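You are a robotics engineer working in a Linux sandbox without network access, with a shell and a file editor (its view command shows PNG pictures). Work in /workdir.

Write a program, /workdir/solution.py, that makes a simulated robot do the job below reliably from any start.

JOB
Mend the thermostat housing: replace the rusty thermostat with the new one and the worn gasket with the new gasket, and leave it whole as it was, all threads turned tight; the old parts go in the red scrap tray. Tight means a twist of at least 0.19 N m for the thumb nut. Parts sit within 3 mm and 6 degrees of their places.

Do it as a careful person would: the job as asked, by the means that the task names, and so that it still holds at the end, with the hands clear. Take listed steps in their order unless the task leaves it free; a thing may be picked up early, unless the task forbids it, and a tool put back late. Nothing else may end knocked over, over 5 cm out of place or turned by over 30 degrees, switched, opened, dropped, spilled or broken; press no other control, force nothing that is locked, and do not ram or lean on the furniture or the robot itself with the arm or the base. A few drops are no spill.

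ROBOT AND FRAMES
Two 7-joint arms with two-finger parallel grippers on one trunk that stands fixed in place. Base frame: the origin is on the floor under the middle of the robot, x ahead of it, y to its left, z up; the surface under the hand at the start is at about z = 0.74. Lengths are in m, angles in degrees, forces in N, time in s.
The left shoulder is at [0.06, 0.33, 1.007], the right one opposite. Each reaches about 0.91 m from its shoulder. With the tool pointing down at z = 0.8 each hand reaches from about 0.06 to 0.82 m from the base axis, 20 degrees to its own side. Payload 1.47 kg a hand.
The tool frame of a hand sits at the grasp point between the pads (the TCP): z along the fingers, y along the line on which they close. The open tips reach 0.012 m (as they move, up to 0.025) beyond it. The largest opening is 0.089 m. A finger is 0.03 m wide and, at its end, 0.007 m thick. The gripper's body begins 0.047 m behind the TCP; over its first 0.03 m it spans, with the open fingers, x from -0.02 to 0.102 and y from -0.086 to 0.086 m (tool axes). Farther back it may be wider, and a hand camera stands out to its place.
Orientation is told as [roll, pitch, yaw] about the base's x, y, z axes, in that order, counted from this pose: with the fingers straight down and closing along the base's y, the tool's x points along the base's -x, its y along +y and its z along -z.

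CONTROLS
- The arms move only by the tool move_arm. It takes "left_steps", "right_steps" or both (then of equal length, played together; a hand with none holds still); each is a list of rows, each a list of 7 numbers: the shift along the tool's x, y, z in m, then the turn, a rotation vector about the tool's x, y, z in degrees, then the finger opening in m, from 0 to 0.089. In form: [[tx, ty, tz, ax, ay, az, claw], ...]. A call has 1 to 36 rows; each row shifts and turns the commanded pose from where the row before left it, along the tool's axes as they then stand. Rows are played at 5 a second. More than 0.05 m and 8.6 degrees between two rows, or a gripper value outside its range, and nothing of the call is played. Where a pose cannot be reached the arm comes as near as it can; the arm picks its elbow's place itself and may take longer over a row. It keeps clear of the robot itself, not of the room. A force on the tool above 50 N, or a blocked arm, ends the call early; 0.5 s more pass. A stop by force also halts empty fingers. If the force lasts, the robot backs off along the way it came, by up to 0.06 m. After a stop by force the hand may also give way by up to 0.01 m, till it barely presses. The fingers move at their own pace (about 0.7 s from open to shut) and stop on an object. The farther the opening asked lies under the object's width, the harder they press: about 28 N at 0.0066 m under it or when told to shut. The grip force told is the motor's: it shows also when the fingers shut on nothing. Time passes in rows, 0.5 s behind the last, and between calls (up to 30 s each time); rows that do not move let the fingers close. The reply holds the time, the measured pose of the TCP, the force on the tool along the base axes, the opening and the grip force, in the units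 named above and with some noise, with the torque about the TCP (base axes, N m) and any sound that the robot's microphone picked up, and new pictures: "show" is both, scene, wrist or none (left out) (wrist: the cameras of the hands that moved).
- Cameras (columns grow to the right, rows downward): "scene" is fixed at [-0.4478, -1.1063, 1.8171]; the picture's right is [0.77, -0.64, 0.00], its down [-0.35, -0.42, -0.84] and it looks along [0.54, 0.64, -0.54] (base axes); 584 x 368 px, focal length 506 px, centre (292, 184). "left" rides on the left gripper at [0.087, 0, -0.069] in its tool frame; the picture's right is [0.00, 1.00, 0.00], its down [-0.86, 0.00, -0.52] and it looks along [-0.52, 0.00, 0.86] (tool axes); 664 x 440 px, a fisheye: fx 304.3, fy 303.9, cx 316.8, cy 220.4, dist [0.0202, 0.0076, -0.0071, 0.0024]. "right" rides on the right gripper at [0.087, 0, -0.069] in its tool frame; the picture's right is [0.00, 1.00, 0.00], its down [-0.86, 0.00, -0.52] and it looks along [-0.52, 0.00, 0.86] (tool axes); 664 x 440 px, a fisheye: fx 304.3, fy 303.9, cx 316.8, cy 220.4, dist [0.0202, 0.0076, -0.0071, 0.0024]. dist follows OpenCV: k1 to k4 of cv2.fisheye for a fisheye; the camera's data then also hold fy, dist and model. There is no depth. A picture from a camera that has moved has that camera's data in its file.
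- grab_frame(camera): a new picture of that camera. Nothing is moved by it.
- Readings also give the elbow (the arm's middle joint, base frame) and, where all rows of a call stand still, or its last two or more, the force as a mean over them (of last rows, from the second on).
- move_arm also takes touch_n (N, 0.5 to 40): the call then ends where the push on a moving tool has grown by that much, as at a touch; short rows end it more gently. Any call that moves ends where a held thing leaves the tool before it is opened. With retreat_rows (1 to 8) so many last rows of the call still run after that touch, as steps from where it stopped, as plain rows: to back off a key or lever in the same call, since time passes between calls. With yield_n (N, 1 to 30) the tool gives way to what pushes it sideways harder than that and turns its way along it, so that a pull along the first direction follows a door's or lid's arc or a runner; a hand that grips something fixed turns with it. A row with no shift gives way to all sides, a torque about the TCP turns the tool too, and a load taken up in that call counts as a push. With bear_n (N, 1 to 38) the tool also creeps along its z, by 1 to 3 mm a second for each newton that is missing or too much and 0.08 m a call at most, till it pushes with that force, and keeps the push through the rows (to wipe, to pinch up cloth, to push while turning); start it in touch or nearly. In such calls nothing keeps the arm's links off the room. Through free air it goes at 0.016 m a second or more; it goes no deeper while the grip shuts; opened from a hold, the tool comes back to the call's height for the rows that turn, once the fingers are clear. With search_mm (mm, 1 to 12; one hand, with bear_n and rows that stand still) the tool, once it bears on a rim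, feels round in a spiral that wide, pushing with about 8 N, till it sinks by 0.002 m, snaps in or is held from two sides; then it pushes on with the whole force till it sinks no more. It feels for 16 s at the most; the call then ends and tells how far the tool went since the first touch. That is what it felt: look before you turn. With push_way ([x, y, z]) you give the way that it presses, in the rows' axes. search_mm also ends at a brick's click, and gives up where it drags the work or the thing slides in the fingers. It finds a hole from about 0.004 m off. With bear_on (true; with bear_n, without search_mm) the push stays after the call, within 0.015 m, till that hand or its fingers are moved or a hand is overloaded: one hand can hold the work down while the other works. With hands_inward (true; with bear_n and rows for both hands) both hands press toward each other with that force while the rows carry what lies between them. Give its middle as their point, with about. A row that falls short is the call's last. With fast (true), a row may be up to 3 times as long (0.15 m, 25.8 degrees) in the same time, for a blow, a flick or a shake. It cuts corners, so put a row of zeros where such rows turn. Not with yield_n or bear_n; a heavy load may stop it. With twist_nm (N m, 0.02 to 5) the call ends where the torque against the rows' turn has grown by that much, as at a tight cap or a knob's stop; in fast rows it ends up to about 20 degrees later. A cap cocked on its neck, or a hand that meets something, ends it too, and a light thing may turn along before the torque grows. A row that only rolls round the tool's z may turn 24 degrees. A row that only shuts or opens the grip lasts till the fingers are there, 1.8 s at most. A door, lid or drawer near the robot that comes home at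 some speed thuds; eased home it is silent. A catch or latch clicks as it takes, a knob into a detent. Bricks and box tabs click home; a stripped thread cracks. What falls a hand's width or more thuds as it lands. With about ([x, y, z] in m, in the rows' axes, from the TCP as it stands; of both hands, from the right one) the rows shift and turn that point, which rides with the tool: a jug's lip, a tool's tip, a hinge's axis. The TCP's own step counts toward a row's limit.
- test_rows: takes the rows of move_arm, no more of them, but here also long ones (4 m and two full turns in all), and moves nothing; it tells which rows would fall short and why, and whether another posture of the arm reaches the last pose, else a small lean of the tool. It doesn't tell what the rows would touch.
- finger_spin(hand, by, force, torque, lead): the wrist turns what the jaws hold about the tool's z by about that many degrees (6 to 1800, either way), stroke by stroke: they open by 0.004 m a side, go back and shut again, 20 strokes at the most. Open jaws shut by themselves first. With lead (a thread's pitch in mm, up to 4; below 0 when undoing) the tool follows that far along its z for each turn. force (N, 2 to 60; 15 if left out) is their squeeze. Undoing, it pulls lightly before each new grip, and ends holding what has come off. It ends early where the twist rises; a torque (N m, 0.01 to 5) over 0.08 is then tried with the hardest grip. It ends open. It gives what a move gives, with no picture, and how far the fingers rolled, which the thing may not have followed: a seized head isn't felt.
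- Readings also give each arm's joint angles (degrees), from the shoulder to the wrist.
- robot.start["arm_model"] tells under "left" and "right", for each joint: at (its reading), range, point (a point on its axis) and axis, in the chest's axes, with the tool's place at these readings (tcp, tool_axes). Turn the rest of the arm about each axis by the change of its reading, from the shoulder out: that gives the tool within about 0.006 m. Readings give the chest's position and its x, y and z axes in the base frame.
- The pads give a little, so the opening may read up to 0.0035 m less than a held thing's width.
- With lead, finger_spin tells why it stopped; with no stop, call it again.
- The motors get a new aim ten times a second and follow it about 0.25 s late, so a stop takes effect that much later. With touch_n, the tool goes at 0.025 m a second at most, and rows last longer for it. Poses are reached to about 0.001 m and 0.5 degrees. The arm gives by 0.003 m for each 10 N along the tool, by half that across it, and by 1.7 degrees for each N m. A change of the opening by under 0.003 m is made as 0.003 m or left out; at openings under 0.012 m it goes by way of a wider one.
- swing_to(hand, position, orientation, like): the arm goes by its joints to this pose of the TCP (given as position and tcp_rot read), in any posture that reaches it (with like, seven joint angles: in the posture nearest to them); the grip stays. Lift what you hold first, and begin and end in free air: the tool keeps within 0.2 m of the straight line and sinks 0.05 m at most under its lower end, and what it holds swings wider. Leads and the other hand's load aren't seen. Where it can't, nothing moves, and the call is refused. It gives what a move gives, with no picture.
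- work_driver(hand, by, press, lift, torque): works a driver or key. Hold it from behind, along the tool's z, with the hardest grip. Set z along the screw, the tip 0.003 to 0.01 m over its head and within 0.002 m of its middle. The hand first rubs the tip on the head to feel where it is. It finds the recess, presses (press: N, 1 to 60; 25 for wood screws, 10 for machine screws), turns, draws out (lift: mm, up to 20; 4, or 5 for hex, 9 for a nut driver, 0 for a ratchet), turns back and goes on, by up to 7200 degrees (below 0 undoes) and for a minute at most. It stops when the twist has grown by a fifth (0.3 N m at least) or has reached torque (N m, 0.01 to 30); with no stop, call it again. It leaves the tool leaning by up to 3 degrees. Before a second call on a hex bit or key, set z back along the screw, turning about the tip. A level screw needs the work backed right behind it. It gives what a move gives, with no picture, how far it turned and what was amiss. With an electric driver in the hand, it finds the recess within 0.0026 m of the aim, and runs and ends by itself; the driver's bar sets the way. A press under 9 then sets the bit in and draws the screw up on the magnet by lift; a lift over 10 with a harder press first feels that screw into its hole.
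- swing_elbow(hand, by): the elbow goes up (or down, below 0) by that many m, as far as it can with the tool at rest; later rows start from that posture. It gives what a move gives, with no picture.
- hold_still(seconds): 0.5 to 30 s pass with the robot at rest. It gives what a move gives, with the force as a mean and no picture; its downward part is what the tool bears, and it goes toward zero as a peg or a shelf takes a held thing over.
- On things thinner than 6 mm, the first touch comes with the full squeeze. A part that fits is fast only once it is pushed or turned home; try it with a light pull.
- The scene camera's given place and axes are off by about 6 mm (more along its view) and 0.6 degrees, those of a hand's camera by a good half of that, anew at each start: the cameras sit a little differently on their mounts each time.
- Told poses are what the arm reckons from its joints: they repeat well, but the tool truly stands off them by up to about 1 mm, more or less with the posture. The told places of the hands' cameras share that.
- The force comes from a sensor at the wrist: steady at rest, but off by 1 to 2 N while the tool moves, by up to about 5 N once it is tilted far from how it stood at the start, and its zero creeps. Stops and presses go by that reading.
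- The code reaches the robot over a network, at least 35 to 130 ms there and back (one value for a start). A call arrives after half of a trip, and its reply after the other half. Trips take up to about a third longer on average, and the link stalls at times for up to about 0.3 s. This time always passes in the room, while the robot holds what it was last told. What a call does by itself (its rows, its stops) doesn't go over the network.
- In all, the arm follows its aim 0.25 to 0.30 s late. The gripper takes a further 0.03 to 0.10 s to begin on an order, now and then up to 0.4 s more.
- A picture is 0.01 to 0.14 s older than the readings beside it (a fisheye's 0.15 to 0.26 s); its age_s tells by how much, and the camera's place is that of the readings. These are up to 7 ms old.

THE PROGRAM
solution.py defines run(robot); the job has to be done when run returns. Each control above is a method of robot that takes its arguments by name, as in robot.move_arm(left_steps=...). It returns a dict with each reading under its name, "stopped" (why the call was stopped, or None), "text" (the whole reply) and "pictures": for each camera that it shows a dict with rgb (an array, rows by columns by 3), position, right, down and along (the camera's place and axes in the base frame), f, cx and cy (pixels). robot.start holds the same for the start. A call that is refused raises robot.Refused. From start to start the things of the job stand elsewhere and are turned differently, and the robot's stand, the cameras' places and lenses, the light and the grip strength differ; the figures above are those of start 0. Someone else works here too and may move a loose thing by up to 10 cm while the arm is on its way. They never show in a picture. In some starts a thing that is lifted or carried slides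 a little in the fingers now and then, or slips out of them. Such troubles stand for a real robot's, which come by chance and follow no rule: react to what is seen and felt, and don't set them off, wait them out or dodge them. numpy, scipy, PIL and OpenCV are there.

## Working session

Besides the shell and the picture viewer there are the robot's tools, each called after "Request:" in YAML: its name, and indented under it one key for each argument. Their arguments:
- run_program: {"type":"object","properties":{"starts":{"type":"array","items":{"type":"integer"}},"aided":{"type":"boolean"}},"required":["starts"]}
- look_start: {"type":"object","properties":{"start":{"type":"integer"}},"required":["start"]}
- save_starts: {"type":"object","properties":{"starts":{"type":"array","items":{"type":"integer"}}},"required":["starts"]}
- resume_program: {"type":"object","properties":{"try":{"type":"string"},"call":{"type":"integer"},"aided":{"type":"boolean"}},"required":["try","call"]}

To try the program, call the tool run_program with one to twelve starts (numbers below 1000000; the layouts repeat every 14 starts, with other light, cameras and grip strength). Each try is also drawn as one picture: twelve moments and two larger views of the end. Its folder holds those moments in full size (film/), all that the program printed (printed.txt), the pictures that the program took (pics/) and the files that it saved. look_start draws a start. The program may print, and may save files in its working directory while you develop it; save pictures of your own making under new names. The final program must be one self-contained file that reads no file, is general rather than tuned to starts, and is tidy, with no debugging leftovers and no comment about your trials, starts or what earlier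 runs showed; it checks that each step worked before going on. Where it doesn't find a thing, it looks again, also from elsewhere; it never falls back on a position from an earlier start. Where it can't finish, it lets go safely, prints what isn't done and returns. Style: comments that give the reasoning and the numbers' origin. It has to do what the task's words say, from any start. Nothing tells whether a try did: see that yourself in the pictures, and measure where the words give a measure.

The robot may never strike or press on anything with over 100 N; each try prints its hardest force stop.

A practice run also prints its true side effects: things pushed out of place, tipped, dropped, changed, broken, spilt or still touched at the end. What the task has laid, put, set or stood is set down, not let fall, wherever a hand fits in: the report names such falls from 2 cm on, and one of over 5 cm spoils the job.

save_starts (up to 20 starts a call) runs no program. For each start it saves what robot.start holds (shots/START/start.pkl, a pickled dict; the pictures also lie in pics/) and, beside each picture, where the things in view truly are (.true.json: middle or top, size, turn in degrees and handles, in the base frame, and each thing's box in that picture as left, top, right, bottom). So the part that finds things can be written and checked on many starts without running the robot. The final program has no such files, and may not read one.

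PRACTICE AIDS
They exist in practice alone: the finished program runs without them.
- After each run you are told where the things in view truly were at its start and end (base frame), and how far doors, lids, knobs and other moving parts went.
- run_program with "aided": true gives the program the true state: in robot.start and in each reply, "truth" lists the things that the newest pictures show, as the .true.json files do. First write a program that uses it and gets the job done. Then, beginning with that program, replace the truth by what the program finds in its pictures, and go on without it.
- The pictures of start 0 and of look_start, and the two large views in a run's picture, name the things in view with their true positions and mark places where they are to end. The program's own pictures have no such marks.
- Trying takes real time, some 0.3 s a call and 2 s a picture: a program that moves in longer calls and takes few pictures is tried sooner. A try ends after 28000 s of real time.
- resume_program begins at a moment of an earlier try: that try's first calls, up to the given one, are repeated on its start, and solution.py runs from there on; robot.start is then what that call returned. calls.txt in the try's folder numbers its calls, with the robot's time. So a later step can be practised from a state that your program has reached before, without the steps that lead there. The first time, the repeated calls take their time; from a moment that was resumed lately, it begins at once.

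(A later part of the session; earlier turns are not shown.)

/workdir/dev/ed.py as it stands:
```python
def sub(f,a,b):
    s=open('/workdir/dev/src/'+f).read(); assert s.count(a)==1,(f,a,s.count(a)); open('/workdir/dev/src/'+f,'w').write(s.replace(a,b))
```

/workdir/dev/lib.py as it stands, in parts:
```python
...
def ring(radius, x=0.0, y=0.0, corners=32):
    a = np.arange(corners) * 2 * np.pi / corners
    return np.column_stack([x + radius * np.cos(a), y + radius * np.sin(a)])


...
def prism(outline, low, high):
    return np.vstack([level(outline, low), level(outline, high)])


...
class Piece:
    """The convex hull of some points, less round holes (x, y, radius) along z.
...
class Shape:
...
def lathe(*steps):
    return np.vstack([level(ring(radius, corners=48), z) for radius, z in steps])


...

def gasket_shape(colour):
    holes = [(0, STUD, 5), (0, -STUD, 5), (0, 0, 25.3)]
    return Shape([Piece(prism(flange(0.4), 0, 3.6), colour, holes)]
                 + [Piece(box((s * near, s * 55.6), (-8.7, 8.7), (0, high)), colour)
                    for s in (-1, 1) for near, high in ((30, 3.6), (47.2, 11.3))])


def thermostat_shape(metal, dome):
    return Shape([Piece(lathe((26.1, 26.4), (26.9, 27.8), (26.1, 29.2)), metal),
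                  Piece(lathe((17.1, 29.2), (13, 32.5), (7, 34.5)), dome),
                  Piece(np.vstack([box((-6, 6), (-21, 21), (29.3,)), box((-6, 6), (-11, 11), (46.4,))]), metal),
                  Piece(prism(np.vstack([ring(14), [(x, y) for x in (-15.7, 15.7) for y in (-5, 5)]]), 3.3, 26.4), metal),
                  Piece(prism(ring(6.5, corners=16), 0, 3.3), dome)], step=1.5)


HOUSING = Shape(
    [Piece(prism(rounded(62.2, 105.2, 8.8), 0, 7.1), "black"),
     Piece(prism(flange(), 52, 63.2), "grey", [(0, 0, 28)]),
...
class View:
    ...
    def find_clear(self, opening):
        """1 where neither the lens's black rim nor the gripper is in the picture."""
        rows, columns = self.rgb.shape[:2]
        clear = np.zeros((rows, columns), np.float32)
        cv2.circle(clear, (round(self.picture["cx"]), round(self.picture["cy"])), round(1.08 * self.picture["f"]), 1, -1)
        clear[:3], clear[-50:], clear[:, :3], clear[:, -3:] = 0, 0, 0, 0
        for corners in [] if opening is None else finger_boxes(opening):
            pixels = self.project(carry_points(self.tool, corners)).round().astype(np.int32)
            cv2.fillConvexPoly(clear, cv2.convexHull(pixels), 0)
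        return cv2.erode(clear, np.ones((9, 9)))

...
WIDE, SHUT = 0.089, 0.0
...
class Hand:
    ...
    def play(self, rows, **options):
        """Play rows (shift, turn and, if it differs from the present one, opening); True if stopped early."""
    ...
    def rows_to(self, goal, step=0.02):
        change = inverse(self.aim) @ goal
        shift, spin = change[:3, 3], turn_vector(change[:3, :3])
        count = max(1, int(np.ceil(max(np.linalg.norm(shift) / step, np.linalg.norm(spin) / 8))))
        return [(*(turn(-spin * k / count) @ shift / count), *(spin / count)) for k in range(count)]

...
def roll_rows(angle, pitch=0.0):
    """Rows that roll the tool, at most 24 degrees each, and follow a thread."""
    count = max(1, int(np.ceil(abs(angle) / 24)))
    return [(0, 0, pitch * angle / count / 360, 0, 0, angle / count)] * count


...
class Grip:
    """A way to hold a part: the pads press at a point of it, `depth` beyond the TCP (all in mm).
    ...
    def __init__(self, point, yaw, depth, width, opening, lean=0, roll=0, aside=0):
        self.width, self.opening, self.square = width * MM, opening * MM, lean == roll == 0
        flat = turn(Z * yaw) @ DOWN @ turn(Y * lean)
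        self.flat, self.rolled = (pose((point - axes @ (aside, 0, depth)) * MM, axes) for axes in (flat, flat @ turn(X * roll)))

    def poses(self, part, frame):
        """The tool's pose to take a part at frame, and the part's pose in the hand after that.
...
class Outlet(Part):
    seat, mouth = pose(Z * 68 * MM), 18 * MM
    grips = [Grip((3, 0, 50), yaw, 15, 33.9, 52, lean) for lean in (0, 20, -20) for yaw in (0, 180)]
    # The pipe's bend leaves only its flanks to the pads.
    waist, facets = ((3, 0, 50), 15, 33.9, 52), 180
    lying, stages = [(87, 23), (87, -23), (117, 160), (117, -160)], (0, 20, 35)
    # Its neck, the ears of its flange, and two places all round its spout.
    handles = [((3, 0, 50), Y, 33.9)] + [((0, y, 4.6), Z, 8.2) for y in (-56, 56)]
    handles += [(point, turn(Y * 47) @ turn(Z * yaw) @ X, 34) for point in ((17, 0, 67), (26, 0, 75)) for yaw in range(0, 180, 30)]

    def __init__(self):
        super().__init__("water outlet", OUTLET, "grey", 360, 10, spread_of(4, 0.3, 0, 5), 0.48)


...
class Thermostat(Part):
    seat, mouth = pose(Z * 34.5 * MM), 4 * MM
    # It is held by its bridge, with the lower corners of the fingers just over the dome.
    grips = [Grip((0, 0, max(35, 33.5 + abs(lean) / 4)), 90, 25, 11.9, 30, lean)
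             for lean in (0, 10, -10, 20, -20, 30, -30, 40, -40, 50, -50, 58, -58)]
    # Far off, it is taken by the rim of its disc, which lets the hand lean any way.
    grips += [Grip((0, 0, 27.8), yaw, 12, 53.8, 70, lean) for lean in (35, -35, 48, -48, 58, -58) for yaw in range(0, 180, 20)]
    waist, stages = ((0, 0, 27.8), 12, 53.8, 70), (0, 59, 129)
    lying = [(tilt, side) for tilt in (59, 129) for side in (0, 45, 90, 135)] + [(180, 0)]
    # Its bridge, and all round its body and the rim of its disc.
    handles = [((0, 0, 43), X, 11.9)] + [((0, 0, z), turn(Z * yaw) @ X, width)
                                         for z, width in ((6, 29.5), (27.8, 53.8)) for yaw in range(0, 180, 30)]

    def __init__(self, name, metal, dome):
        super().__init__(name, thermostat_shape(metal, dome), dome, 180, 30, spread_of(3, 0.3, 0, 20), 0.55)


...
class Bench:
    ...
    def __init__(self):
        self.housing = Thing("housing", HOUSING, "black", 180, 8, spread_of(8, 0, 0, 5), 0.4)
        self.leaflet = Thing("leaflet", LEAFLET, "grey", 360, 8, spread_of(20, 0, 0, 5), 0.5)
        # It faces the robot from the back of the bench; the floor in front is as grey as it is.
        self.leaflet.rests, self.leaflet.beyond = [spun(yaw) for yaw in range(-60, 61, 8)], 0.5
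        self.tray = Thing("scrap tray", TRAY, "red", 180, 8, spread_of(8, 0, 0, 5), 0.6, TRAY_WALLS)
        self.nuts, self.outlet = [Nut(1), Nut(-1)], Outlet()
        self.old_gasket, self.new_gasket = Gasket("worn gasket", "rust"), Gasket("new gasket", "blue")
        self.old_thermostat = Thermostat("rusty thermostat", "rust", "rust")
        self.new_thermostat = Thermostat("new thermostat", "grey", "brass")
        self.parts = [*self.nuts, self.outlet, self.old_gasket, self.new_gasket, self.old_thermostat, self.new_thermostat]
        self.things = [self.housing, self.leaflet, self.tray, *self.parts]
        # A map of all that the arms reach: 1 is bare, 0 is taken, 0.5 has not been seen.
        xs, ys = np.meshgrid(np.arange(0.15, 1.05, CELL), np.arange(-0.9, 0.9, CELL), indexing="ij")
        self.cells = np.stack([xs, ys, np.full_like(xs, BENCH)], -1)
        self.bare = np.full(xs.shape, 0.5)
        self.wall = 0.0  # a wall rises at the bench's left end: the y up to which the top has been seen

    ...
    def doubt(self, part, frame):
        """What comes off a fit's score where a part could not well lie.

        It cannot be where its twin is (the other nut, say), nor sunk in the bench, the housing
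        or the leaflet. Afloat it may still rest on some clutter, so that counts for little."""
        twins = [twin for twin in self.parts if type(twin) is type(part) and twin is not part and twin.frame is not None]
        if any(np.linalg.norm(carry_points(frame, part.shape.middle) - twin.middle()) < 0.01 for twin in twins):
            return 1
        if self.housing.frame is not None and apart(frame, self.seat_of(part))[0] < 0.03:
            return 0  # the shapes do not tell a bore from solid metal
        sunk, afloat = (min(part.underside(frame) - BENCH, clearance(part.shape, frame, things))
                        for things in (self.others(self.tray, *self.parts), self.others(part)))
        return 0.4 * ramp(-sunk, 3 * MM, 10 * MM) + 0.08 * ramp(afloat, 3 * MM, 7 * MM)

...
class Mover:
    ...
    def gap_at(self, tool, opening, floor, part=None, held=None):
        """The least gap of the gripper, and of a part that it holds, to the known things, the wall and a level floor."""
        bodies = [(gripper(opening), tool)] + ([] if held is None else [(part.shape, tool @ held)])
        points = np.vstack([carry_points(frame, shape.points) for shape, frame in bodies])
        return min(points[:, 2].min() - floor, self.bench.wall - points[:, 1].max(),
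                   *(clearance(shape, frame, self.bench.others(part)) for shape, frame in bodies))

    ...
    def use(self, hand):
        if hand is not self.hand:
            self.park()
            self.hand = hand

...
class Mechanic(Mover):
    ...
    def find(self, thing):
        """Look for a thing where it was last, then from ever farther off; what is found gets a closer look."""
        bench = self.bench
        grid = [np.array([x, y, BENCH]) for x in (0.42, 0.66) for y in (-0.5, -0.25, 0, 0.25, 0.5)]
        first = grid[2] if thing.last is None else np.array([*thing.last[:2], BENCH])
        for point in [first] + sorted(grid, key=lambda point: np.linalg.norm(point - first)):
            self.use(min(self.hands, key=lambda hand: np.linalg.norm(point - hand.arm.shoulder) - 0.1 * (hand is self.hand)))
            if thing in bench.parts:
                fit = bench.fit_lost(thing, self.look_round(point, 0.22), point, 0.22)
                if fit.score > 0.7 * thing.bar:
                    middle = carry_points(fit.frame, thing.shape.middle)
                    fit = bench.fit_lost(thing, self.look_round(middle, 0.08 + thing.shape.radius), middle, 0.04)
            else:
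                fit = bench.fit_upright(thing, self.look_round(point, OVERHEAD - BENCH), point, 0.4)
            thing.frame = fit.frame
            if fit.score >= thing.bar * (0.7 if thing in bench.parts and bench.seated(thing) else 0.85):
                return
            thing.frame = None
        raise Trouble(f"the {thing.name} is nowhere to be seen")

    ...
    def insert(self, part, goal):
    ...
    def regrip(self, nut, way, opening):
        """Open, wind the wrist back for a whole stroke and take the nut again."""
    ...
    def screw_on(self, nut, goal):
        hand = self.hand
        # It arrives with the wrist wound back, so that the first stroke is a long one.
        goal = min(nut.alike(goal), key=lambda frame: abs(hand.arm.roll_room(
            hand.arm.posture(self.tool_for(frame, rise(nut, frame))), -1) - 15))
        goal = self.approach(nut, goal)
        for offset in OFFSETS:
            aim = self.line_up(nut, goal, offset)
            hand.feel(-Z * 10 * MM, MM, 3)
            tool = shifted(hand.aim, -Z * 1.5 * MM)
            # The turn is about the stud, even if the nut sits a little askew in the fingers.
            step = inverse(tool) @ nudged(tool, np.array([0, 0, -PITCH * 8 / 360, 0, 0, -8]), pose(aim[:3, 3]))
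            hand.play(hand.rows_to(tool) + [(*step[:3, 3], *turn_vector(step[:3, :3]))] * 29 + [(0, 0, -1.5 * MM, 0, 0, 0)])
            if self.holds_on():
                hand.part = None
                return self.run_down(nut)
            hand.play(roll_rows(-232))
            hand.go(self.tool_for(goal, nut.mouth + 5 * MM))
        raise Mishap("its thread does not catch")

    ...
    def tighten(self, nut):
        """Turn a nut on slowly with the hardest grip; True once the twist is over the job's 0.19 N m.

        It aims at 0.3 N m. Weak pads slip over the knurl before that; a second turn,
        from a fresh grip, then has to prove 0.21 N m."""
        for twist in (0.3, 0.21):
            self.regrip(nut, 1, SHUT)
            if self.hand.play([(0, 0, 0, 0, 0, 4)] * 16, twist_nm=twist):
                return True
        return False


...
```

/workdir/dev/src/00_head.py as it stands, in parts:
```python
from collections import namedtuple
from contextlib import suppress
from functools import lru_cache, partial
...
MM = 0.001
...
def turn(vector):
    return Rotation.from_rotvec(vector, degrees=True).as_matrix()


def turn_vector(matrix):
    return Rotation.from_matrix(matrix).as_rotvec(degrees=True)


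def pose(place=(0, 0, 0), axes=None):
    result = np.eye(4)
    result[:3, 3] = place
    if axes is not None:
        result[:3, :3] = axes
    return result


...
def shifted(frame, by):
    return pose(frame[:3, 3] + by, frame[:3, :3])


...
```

```bash
cd /workdir/runs; awk '/^CHECK_NUT/{f=1} f' 031_start4/log.txt | cut -c1-230 | tail -42; grep -B8 -A6 -m1 "twist_nm=0.3" 031_start4/log.txt | cut -c1-330; cat ../dev/e1.py ../dev/e2.py ../dev/e3.py | head -80; ls ../dev/old
```

```text
      fit left thumb nut s0.49 [594.8 223.7 832.8] yaw -60.0 tilt 0.0 | truth-est [0.2 0.3 1.2] yaw 131 tilt 0
      fit left thumb nut s0.52 [594.8 223.6 832.7] yaw -60.0 tilt 0.0 | truth-est [0.2 0.4 1.3] yaw 131 tilt 0
  524 1219.5 l 2r d[-0.1 -0.   0. ] a[0. 0. 0.]  -> [594.7 224.3 915.8] rot[  0.    0.1 -59.8] w33.6 F[-0.6  0.4  0.5] T0.00 J7 131 
  525 1220.5 l 2r d[-0.4 -0.2  0.2] a[-0.  -0.1  0.1]  -> [594.5 223.2 915.8] rot[  0.    0.1 -60.3] w33.6 F[-0.7  0.   0.3] T0.00 J7 131 
  526 1221.6 l 2r d[0.2 0.3 0.2] a[-0.  -0.1 -0.2]  -> [595.6 223.9 915. ] rot[  0.    0.1 -59.8] w33.6 F[-0.4  0.   0.3] T-0.01 J7 131 
  527 1222.7 l 2r d[ 0.2 -0.6 -0.4] a[-0.  -0.1  0.1]  -> [594.4 223.2 915.8] rot[  0.    0.1 -59.8] w33.6 F[-0.2 -0.2  0.3] T0.00 J7 131 
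  528 1225.2 l 9r d[ 0.2 -0.  45. ] a[0. 0. 0.] touch_n=5 -> [594.5 223.6 869.9] rot[  0.    0.1 -59.8] w33.6 F[-0.2  0.   0.4] T-0.01 J7 131 
  529 1226.8 l 5r d[ 0. -0. 10.] a[0. 0. 0.] touch_n=3 -> [594.6 223.6 860.5] rot[  0.    0.1 -59.8] w33.6 F[-0.1 -0.4  0.8] T0.00 J7 131 
  530 1227.9 l 1r d[0. 0. 0.] a[0. 0. 0.]  -> [594.9 223.6 860.5] rot[  0.3  -0.1 -60.1] w25.2 F[-0.9  0.4  1.1] m0.9 T-0.03 J7 131 
TIGHTEN left thumb nut
  531 1229.0 l 1r d[0. 0. 0.] a[0. 0. 0.]  -> [594.9 223.7 860.6] rot[ -0.1  -0.4 -60.1] w34.5 F[-0.2  0.1  0.7] m0.9 T0.01 J7 130 
  532 1230.5 l 4r d[ 0.9  0.4 -5.9] a[ -0.   -1.8 -27.6]  -> [594.6 224.1 866.3] rot[ -0.8  -1.8 -32.4] w34.5 F[-0.6  0.   0.4] T0.00 J7 156 
  533 1231.6 l 1r d[0. 0. 0.] a[0. 0. 0.]  -> [594.8 224.1 866.7] rot[ -0.8  -1.8 -32.5] w25.5 F[-0.5  0.2  0.8] m0.8 T-0.04 J7 156 
  534 1233.3 l 16r d[0. 0. 0.] a[ 0.  0. 64.] twist_nm=0.3 -> [594.7 224.1 866.7] rot[ -0.7  -2.  -42.7] w25.5 F[-1.   0.3  0.8] T-0.13 J7 146 STOP stopped in row 4 (left hand): the torque grew by the amount asked; the commanded p
  535 1234.4 l 1r d[0. 0. 0.] a[0. 0. 0.]  -> [594.6 224.1 866.7] rot[ -0.7  -2.  -42.1] w34.8 F[-0.4  0.3  0.6] m0.6 T0.01 J7 146 
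  536 1237.3 l 11r d[ -1.9   0.  -55. ] a[0. 0. 0.] touch_n=8 -> [595.6 224.6 922. ] rot[ -0.6  -2.  -42.1] w34.8 F[-0.4 -0.1  0.8] T0.01 J7 147 
CHECK_NUT right thumb nut
  537 1239.0 l swing_to  -> [595.1 224.2 945.8] rot[ -0.6  -2.  -42.7] w34.5 F[-0.4 -0.2  0.2] T0.00 J7 147 
  538 1240.4 l swing_to  -> [595.2 115.6 945.9] rot[  0.   -0.1 -75.2] w34.8 F[-0.5  0.1  0. ] T0.00 J7 127 
  539 1241.4 l swing_to  -> [595.2 116.  915.4] rot[  0.   -0.1 -75.1] w34.8 F[-0.4  0.1  0.2] T0.00 J7 127 
  540 1242.3 l 1r d[0. 0. 0.] a[0. 0. 0.] show=wrist -> [594.9 115.9 915.6] rot[  0.   -0.1 -75.1] w34.8 F[-0.4 -0.1  0.2] m0.3 T0.00 J7 127 
      fit right thumb nut s0.55 [594.6 115.8 832.8] yaw -75.0 tilt 0.0 | truth-est [0.4 0.2 1.2] yaw 137 tilt 0
      fit right thumb nut s0.56 [594.6 115.6 832.5] yaw -75.0 tilt 0.0 | truth-est [0.4 0.4 1.5] yaw 137 tilt 0
  541 1243.6 l 2r d[ 0.1 -0.2  0. ] a[0. 0. 0.]  -> [594.9 115.9 915.6] rot[  0.   -0.1 -75.1] w34.8 F[-0.4  0.   0.4] T0.00 J7 127 
  542 1244.6 l 2r d[-0.  -0.2  0. ] a[-0.   0.1 -0.1]  -> [594.9 115.9 915.6] rot[  0.   -0.1 -75.1] w34.8 F[-0.6  0.1  0.1] T0.00 J7 127 
  543 1245.7 l 2r d[-0.  -0.2  0. ] a[-0.   0.1 -0.1]  -> [594.  116.3 915.7] rot[  0.   -0.1 -75.1] w34.8 F[-0.4 -0.2  0.3] T0.00 J7 127 
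  544 1246.8 l 2r d[-0.4  0.3  0.1] a[-0.   0.1 -0.1]  -> [594.3 115.3 915.8] rot[  0.1   0.1 -74.8] w34.8 F[-0.7 -0.1  0.1] T0.01 J7 127 
  545 1249.3 l 9r d[-0.1 -0.  45. ] a[0. 0. 0.] touch_n=5 -> [594.5 115.7 870.4] rot[  0.1   0.1 -74.8] w34.5 F[-0.6  0.   0.1] T0.00 J7 127 
  546 1251.0 l 5r d[-0. -0. 10.] a[0. 0. 0.] touch_n=3 -> [594.9 115.6 861. ] rot[  0.1   0.1 -74.8] w34.5 F[-0.7  0.4  0.5] T-0.01 J7 127 
  547 1252.0 l 1r d[0. 0. 0.] a[0. 0. 0.]  -> [594.9 115.6 861. ] rot[  0.2   0.1 -74.8] w25.5 F[-1.   0.2  0.6] m0.5 T0.02 J7 127 
TIGHTEN right thumb nut
  548 1253.2 l 1r d[0. 0. 0.] a[0. 0. 0.]  -> [594.9 115.6 861.1] rot[  0.2   0.1 -74.8] w34.5 F[-0.7  0.2  0.5] m0.4 T0.00 J7 127 
  549 1254.6 l 4r d[-0.2 -0.3 -6.2] a[ -1.4   1.1 -30.8]  -> [594.7 115.1 866.1] rot[  2.    0.4 -44.1] w34.5 F[-0.6  0.2 -0.1] T0.00 J7 158 
  550 1255.7 l 1r d[0. 0. 0.] a[0. 0. 0.]  -> [594.7 115.  866.2] rot[  2.    0.4 -44.1] w26.1 F[-0.8  0.1  0.2] m0.2 T0.02 J7 158 
  551 1257.8 l 16r d[0. 0. 0.] a[ 0.  0. 64.] twist_nm=0.3 -> [594.5 115.2 866.3] rot[  1.7   0.7 -58.7] w25.5 F[-0.6  0.2  0.3] T-0.17 J7 144 STOP stopped in row 5 (left hand): the torque grew by the amount asked; the commanded p
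  552 1258.9 l 1r d[0. 0. 0.] a[0. 0. 0.]  -> [594.5 115.2 866.2] rot[  1.7   0.7 -58.1] w33.6 F[-0.4  0.   0.2] m0.2 T0.00 J7 144 
  553 1261.8 l 11r d[  0.7   0.  -55. ] a[0. 0. 0.] touch_n=8 -> [592.5 114.8 921.4] rot[  1.7   0.6 -58.1] w33.6 F[-0.6  0.1  0.2] T-0.01 J7 144 
FREE_HAND
PARK
  554 1262.8 l swing_to  -> [593.3 114.2 951.1] rot[  1.7   0.6 -58.7] w33.6 F[-0.5  0.1  0.3] T0.00 J7 145 
  555 1268.8 l swing_to  -> [ 299.9  460.3 1080.4] rot[-0.1  0.1 90. ] w33.6 F[-0.2  0.   0.1] T0.00 J7 -118 
END real 2143 cpu 201
  453 1076.4 l 1r d[0. 0. 0.] a[0. 0. 0.]  -> [594.7 225.7 864.3] rot[-1.9 -1.  11.6] w33.6 F[-0.6 -0.5  0.2] m0.1 T0.01 J7 -138 
  454 1080.0 l 15r d[ 0.  0. -1.] a[   0.    -0.  -296.4]  -> [594.5 225.1 865.2] rot[  0.1  -2.2 -52. ] w33.6 F[-0.5 -0.1  0.5] T0.00 J7 139 
  455 1081.3 l 1r d[0. 0. 0.] a[0. 0. 0.]  -> [594.1 224.8 865.3] rot[  0.   -2.2 -52.1] w26.1 F[-1.4 -0.2  2.9] m1.4 T0.00 J7 139 
  456 1083.7 l 13r d[0. 0. 1.] a[  0.   0. 297.] twist_nm=0.16 -> [593.9 224.7 864.3] rot[  0.5   1.9 146.1] w25.5 F[0.1 0.  0.3] T-0.16 J7 -15 STOP stopped in row 9 (left hand): the torque grew by the amount asked; the commanded pose is n
TIGHTEN left thumb nut
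  457 1084.8 l 1r d[0. 0. 0.] a[0. 0. 0.]  -> [593.8 224.7 864.3] rot[  0.5   1.9 146.7] w33.6 F[-0.4 -0.4  0.4] m0.1 T0.01 J7 -14 
  458 1087.5 l 10r d[ 0.6 -0.1 -2.2] a[  -0.3   -0.1 -172. ]  -> [594.  224.4 866.2] rot[ -0.5  -1.8 -41.2] w33.6 F[-0.1  0.2  0.2] T0.00 J7 150 
  459 1088.5 l 1r d[0. 0. 0.] a[0. 0. 0.]  -> [594.3 224.6 866.6] rot[ -0.4  -1.8 -41.2] w26.1 F[0.3 0.3 0.7] m0.4 T0.02 J7 150 
  460 1091.1 l 16r d[0. 0. 0.] a[ 0.  0. 64.] twist_nm=0.3 -> [594.5 224.7 866.6] rot[  0.   -2.  -63.1] w25.5 F[-0.6  0.1  0.5] T-0.17 J7 128 STOP stopped in row 6 (left hand): the torque grew by the amount asked; the commanded pose is n
  461 1092.2 l 1r d[0. 0. 0.] a[0. 0. 0.]  -> [594.5 224.7 866.5] rot[  0.   -2.  -62.6] w34.5 F[-0.7  0.1  0.4] m0.4 T0.00 J7 129 
  462 1095.1 l 11r d[ -1.9   0.  -55. ] a[0. 0. 0.] touch_n=8 -> [594.6 224.4 921.8] rot[  0.1  -2.  -62.6] w34.5 F[-0.4 -0.2 -0.1] T0.00 J7 129 
PICK right thumb nut ('left', 0, 'tool tilt 0', 'goal', array([595., 116., 818.]), 'tilt 0')
  463 1096.9 l swing_to  -> [594.4 224.7 957.8] rot[  0.  -2. -63.] w34.5 F[-0.2 -0.2  0.6] T0.00 J7 127 
  464 1098.4 l swing_to  -> [430.3 -21.  838.1] rot[   0.1    0.3 -119.9] w34.5 F[-0.5 -0.9 -0.1] T0.01 J7 104 
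  465 1099.3 l 1r d[0. 0. 0.] a[0. 0. 0.] show=wrist -> [430.4 -20.7 838.1] rot[   0.1    0.1 -119.8] w34.5 F[-0.3 -0.3  0. ] m0.1 T0.01 J7 104 
def around(job,point,n=4,dist=0.10):
    job.hand.set_opening(WIDE)
    for side in (0,90,-90,150)[:n]:
        tool=job.viewpoint(job.hand,np.array(point),dist,(side,side*0.8+10))
        if tool is not None: job.travel(tool); job.look()
def truth_of(name,near):
    return min([t for t in SPY.truth if t['name']==name and 'centre' in t],key=lambda t:np.linalg.norm(np.array(t['centre'])-near))
def drop(job,part,lean,height):
    way=job.plan(part,part.frame,[part.alike(part.frame)],True); job.pick(part,way); h=job.hand
    h.go(shifted(h.aim,Z*height)); h.go(nudged(h.aim,np.array([0,0,0,0,lean,0]),h.aim))
    p=part.middle(); h.part=None; h.set_opening(WIDE); h.play([STILL]*6); part.frame=None; p[2]=BENCH+0.02
    around(job,p,1,0.2); t=truth_of('thumb nut' if 'nut' in part.name else part.name,p); log('DROPPED',part.name,p,t); around(job,t['centre'],3,0.14)
def script(job,b):
    b.new_thermostat.frame=None
    around(job,[0.472,0.042,0.76])
    drop(job,b.nuts[0],0,0); drop(job,b.nuts[1],-25,0.02); drop(job,b.outlet,-40,0.04)
    # the right gripper seen from the left camera
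    l,r=job.hands
    job.park(); job.hand=r
    for yaw,roll in((0,0),(90,0),(-90,0)):
        goal=tool_down((0.42,-0.12,0.92),yaw); job.hand=r; job.travel(goal)
        job.hand=l
        if yaw==0:
            axes=turn(X*-75)@turn(Z*90)@DOWN
            for ax in (axes,turn(X*-75)@turn(Z*-90)@DOWN,turn(X*-75)@DOWN):
                cam=np.array([0.42,0.24,1.03]); tool=pose(cam-ax@np.array([0.087,0,-0.069]),ax); j=l.arm.posture(tool); log(tool[:3,3],j)
                if j is not None: l.swing(tool,j); break
        l.look()

def _run(robot):
    job=Job(robot); b=job.bench; job.survey(); nut=b.nuts[1]
    way=job.plan(nut,nut.frame,[nut.alike(nut.frame)],True); job.take_hold(nut,way); h=job.hand
    S=b.seat_of(nut)[:3,3]
    def at(yaw,height,lean=0):
        away=unit(S*(1,1,0)-carry_points(b.housing.frame,np.array([0.03,0,0]))*(1,1,0))
        t=tool_down(S+Z*height*MM,yaw); return nudged(t,np.r_[0,0,0,np.cross(Z,away)*lean],pose(S+Z*0.027))
    def yaw(): return h.read('tcp_rot')[2]
    h.set_opening(0.034); h.go(shifted(h.aim,Z*0.015))
    def goto(y,height,lean=0):
        h.go(shifted(h.aim,Z*(S[2]+0.06-h.aim[2,3]))); g=at(y,60,lean); h.swing(g,h.arm.posture(g)); h.go(at(y,height,lean))
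    def series(tag,n,step):
        h.play([STILL,STILL]); T0=h.read('torque')[2]; T=[];F=[]
        for k in range(n):
            h.play([(0,0,0,0,0,step)]); T.append(h.read('torque')[2]-T0); F.append(np.linalg.norm(h.read('force')[:2]))
        print(tag,'grip',h.read('gripper_force'),'T',np.round(T,2),'F',np.round(F[-4:],1))
    goto(70,48.5); h.set_opening(0.0157); series('undo first',14,-1.5); h.set_opening(0.034)
    for height,op in((48.5,.0157),(50.5,.0157),(45,.0157),(42,.0157),(45,0)):
        goto(80,height); h.set_opening(op); series(f'tighten {height} {op}',12,2.5); h.set_opening(0.034)
    goto(70,45); h.set_opening(0.0157); series('undo again',14,-1.5); h.set_opening(0.034)
    goto(80,45); r=robot.finger_spin(hand=h.name,by=60,force=60,torque=0.4); print(r['text'][:500]); h.readings.update(r); h.aim=h.tool(); h.opening=0; h.set_opening(0.034)
    for op in(0.029,0.034):
        h.set_opening(op)
        for height,lean in((51,0),(48.5,0),(46,0),(43,0),(47,2.5),(44,2.5)):
            out=[]
            for y0,step in((-130,4),(60,-4)):
                goto(y0,height,lean); st=h.play([(0,0,0,0,0,step)]*36,twist_nm=0.07); out.append(round(yaw()) if st else None)
            print('open',op,'height',height,'lean',lean,'stops at',out)
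    h.go(shifted(h.aim,Z*0.05))

def _run(robot):
    job=Job(robot); b=job.bench; job.survey(); g=b.new_gasket; allg=Gasket.grips
    def move(grips,spot,yaws):
        Gasket.grips=grips
        if g.frame is None: job.find(g)
        way=job.plan(g,g.frame,[[spun(y,(*spot,BENCH)) for y in yaws]],False)
        if not way: print('no way',spot); return
        try: job.pick(g,way); job.set_down(g,way.goal); print('moved',spot,describe(g,g.frame))
        except Mishap as m: print('mishap',m); job.free_hand()
    move(allg,(0.72,-0.36),(90,))
    thin=allg[42:]
    move(thin[:4],(0.78,-0.36),range(0,360,15))
    move(thin[4:8],(0.86,-0.36),range(0,360,15))
    move(thin[8:],(0.9,-0.36),range(0,360,15))
    move(allg,(0.6,-0.42),range(0,360,15))
src_v1
```

```bash
cd /workdir/runs; grep -l "undo first" */printed.txt | while read f; do echo $f; cut -c1-260 $f | head -14; done; for r in 031_start{2,3,4,6,7,8,10,11,12} 030_start1; do echo $r $(awk '/^CHECK_NUT/{f=1} f' $r/log.txt | grep -E "fit .* thumb" | awk '{print $2, $(NF-2)}' | uniq | tr '\n' ' '); done
```

```text
022_start104/printed.txt
undo first grip 19.3 T [-0.1  -0.07 -0.06 -0.06 -0.05 -0.05 -0.06 -0.04 -0.04 -0.05 -0.05 -0.03 -0.03 -0.03] F [3.6 3.7 4.  3.8]
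tighten 48.5 0.0157 grip 18.1 T [0.03 0.04 0.05 0.06 0.08 0.08 0.09 0.1  0.11 0.11 0.16 0.15] F [3.5 3.6 3.  3.5]
tighten 50.5 0.0157 grip 18.4 T [0.12 0.14 0.16 0.17 0.21 0.22 0.27 0.23 0.18 0.19 0.14 0.14] F [3.2 2.9 4.1 3.6]
tighten 45 0.0157 grip 18.8 T [0.16 0.15 0.08 0.12 0.17 0.17 0.21 0.23 0.17 0.19 0.17 0.13] F [3.4 3.5 3.8 2.7]
tighten 42 0.0157 grip 18.4 T [0.17 0.15 0.13 0.11 0.12 0.16 0.2  0.2  0.19 0.18 0.16 0.14] F [3.3 4.3 3.1 3. ]
tighten 45 0 grip 21.3 T [0.18 0.17 0.15 0.11 0.11 0.16 0.15 0.24 0.2  0.21 0.18 0.13] F [3.9 4.  4.  3.5]
undo again grip 18.8 T [-0.17 -0.16 -0.16 -0.14 -0.13 -0.09 -0.09 -0.05 -0.08 -0.11 -0.09 -0.13 -0.15 -0.17] F [3.5 2.7 4.2 3.3]
t: 158.2
left_position: [0.6458, 0.1155, 0.8642]
left_tcp_rot: [0.1, -0.2, 20.0]
left_force: [0.4, 0.3, 0.0]
left_mean force: [0.3, 0.21, 0.0]
left_torque: [-0.06, 0.06, 0.0]
left_width: 0.0385
022_start117/printed.txt
undo first grip 25.8 T [-0.09 -0.08 -0.07 -0.07 -0.08 -0.07 -0.06 -0.05 -0.05 -0.05 -0.05 -0.04 -0.04 -0.04] F [0.4 0.4 0.1 0.1]
tighten 48.5 0.0157 grip 25.1 T [0.02 0.02 0.02 0.03 0.03 0.03 0.06 0.07 0.07 0.12 0.13 0.18] F [1.3 2.6 1.6 0.8]
tighten 50.5 0.0157 grip 25.4 T [0.1  0.16 0.17 0.21 0.21 0.25 0.25 0.29 0.23 0.18 0.18 0.15] F [0.1 0.7 0.2 0.4]
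tighten 45 0.0157 grip 25.3 T [0.19 0.15 0.13 0.09 0.08 0.06 0.16 0.21 0.22 0.16 0.17 0.12] F [0.1 0.2 0.5 0.4]
tighten 42 0.0157 grip 24.6 T [0.16 0.13 0.1  0.11 0.05 0.08 0.13 0.17 0.2  0.15 0.14 0.11] F [0.4 1.  0.2 1. ]
tighten 45 0 grip 28.0 T [0.21 0.18 0.12 0.11 0.09 0.05 0.1  0.17 0.24 0.2  0.18 0.16] F [0.4 0.4 0.7 1. ]
undo again grip 24.7 T [-0.18 -0.2  -0.2  -0.18 -0.16 -0.12 -0.12 -0.15 -0.18 -0.22 -0.19 -0.2  -0.26 -0.22] F [0.1 0.3 0.5 0.7]
t: 155.6
left_position: [0.5451, -0.0838, 0.8627]
left_tcp_rot: [0.0, -0.2, 19.8]
left_force: [0.3, 0.1, 0.1]
left_mean force: [0.3, 0.07, 0.22]
left_torque: [-0.01, 0.06, -0.01]
left_width: 0.0384
031_start2 left 107 right 255
031_start3 left 203 right 179
031_start4 left 131 right 137
031_start6 left 140 right 197
031_start7 left 28 right 185
031_start8 left 1 right 182
031_start10 left 88 right 179
031_start11 left 70 right -28
031_start12 left -5 right 211
030_start1 left 169 right -30
```

```bash
cd /workdir/dev; cat > /tmp/e.py <<'E'
import sys; sys.path.insert(0,'/workdir/dev')
from ed import sub
sub('50_job.py','''        for twist in (0.3, 0.21):
            self.regrip(nut, 1, SHUT)
            if self.hand.play([(0, 0, 0, 0, 0, 4)] * 16, twist_nm=twist):
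                return True
        return False
''','''        row = (0, 0, 0, 0, 0, 4)
        for twist in (0.3, 0.21):
            self.regrip(nut, 1, SHUT)
            if self.hand.play([row] * 16, twist_nm=twist):
                # The wrist lags by 0.25 s, so it runs 5 degrees past a stop and then comes back.
                # It may take the nut along; two more rows make up for that.
                self.hand.play([row] * 2)
                return True
        return False
''')
sub('15_models.py','''    return Shape([Piece(lathe((26.1, 26.4), (26.9, 27.8), (26.1, 29.2)), metal),
''','''    """Disc, dome, bridge, body and the pin under it."""
    body = np.vstack([ring(14), [(x, y) for x in (-15.7, 15.7) for y in (-5, 5)]])
    return Shape([Piece(lathe((26.1, 26.4), (26.9, 27.8), (26.1, 29.2)), metal),
''')
sub('15_models.py','''Piece(prism(np.vstack([ring(14), [(x, y) for x in (-15.7, 15.7) for y in (-5, 5)]]), 3.3, 26.4), metal),''','''Piece(prism(body, 3.3, 26.4), metal),''')
sub('15_models.py','''def gasket_shape(colour):
''','''def gasket_shape(colour):
    """A flat ring like the flange, with a raised tab on either side."""
''')
sub('15_models.py','''HOUSING = Shape(
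''','''# Base plate, flange, barrel, ribs, hose stubs, the two studs and the four bolt heads.
HOUSING = Shape(
''')
sub('20_view.py','''        cv2.circle(clear, (round(self.picture["cx"]), round(self.picture["cy"])), round(1.08 * self.picture["f"]), 1, -1)
''','''        centre = (round(self.picture["cx"]), round(self.picture["cy"]))
        cv2.circle(clear, centre, round(1.08 * self.picture["f"]), 1, -1)
''')
sub('35_parts.py','''        self.flat, self.rolled = (pose((point - axes @ (aside, 0, depth)) * MM, axes) for axes in (flat, flat @ turn(X * roll)))
''','''        self.flat, self.rolled = (pose((point - axes @ (aside, 0, depth)) * MM, axes)
                                  for axes in (flat, flat @ turn(X * roll)))
''')
sub('35_parts.py','''    handles += [(point, turn(Y * 47) @ turn(Z * yaw) @ X, 34) for point in ((17, 0, 67), (26, 0, 75)) for yaw in range(0, 180, 30)]
''','''    handles += [(point, turn(Y * 47) @ turn(Z * yaw) @ X, 34)
                for point in ((17, 0, 67), (26, 0, 75)) for yaw in range(0, 180, 30)]
''')
sub('35_parts.py','''    grips += [Grip((0, 0, 27.8), yaw, 12, 53.8, 70, lean) for lean in (35, -35, 48, -48, 58, -58) for yaw in range(0, 180, 20)]
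''','''    grips += [Grip((0, 0, 27.8), yaw, 12, 53.8, 70, lean)
              for lean in (35, -35, 48, -48, 58, -58) for yaw in range(0, 180, 20)]
''')
sub('40_bench.py','''        self.parts = [*self.nuts, self.outlet, self.old_gasket, self.new_gasket, self.old_thermostat, self.new_thermostat]
''','''        self.parts = [*self.nuts, self.outlet, self.old_gasket, self.new_gasket,
                      self.old_thermostat, self.new_thermostat]
''')
sub('40_bench.py','''        twins = [twin for twin in self.parts if type(twin) is type(part) and twin is not part and twin.frame is not None]
''','''        twins = [twin for twin in self.parts
                 if type(twin) is type(part) and twin is not part and twin.frame is not None]
''')
sub('45_moves.py','''"""The least gap of the gripper, and of a part that it holds, to the known things, the wall and a level floor."""''','''"""The least gap of the gripper, with a part it holds, to the known things, the wall and a level floor."""''')
sub('50_job.py','''            self.use(min(self.hands, key=lambda hand: np.linalg.norm(point - hand.arm.shoulder) - 0.1 * (hand is self.hand)))
''','''            # Changing hands has to save 10 cm of reach.
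            reaches = [np.linalg.norm(point - hand.arm.shoulder) - 0.1 * (hand is self.hand) for hand in self.hands]
            self.use(self.hands[np.argmin(reaches)])
''')
sub('50_job.py','''            hand.play(hand.rows_to(tool) + [(*step[:3, 3], *turn_vector(step[:3, :3]))] * 29 + [(0, 0, -1.5 * MM, 0, 0, 0)])
''','''            stroke = [(*step[:3, 3], *turn_vector(step[:3, :3]))] * 29
            hand.play(hand.rows_to(tool) + stroke + [(0, 0, -1.5 * MM, 0, 0, 0)])
''')
sub('50_job.py','''            tool = shifted(hand.aim, -Z * 1.5 * MM)
            # The turn is about the stud, even if the nut sits a little askew in the fingers.
''','''            tool = shifted(hand.aim, -Z * 1.5 * MM)  # the arm's give makes that a push of some 5 N
            # 29 rows of 8 degrees, about the stud even if the nut sits a little askew in the fingers.
''')
sub('50_job.py',"hand.play(roll_rows(-232))","hand.play(roll_rows(-8 * len(stroke)))")
sub('00_head.py','from collections import namedtuple\n','''"""Mend the thermostat housing.

The two thumb nuts and the water outlet are taken off and stood on bare bench. The worn
gasket and the rusty thermostat go into the scrap tray, the new ones into the housing.
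Then the outlet goes back on, and the nuts are turned tight and tried once more.

Every thing has a model of convex pieces, whose edges are fitted to the pictures of the
hand cameras. The same models tell which hand and grip reach a part, and by which way.
A part is looked at before it is taken, in the fingers, and after it is let go, and the
last stretch of every approach is made by touch. A part that slipped or was moved is
searched for, stood up again if need be, and taken anew.
"""

from collections import namedtuple
''')
E
python3 /tmp/e.py; ./mk.sh; awk 'length>120{print FILENAME":"FNR": "length": "$0}' src/*.py; grep -n -i -E "start [0-9]|trial|earlier|run [0-9]|debug" lib.py
```

```text
(no output)
```

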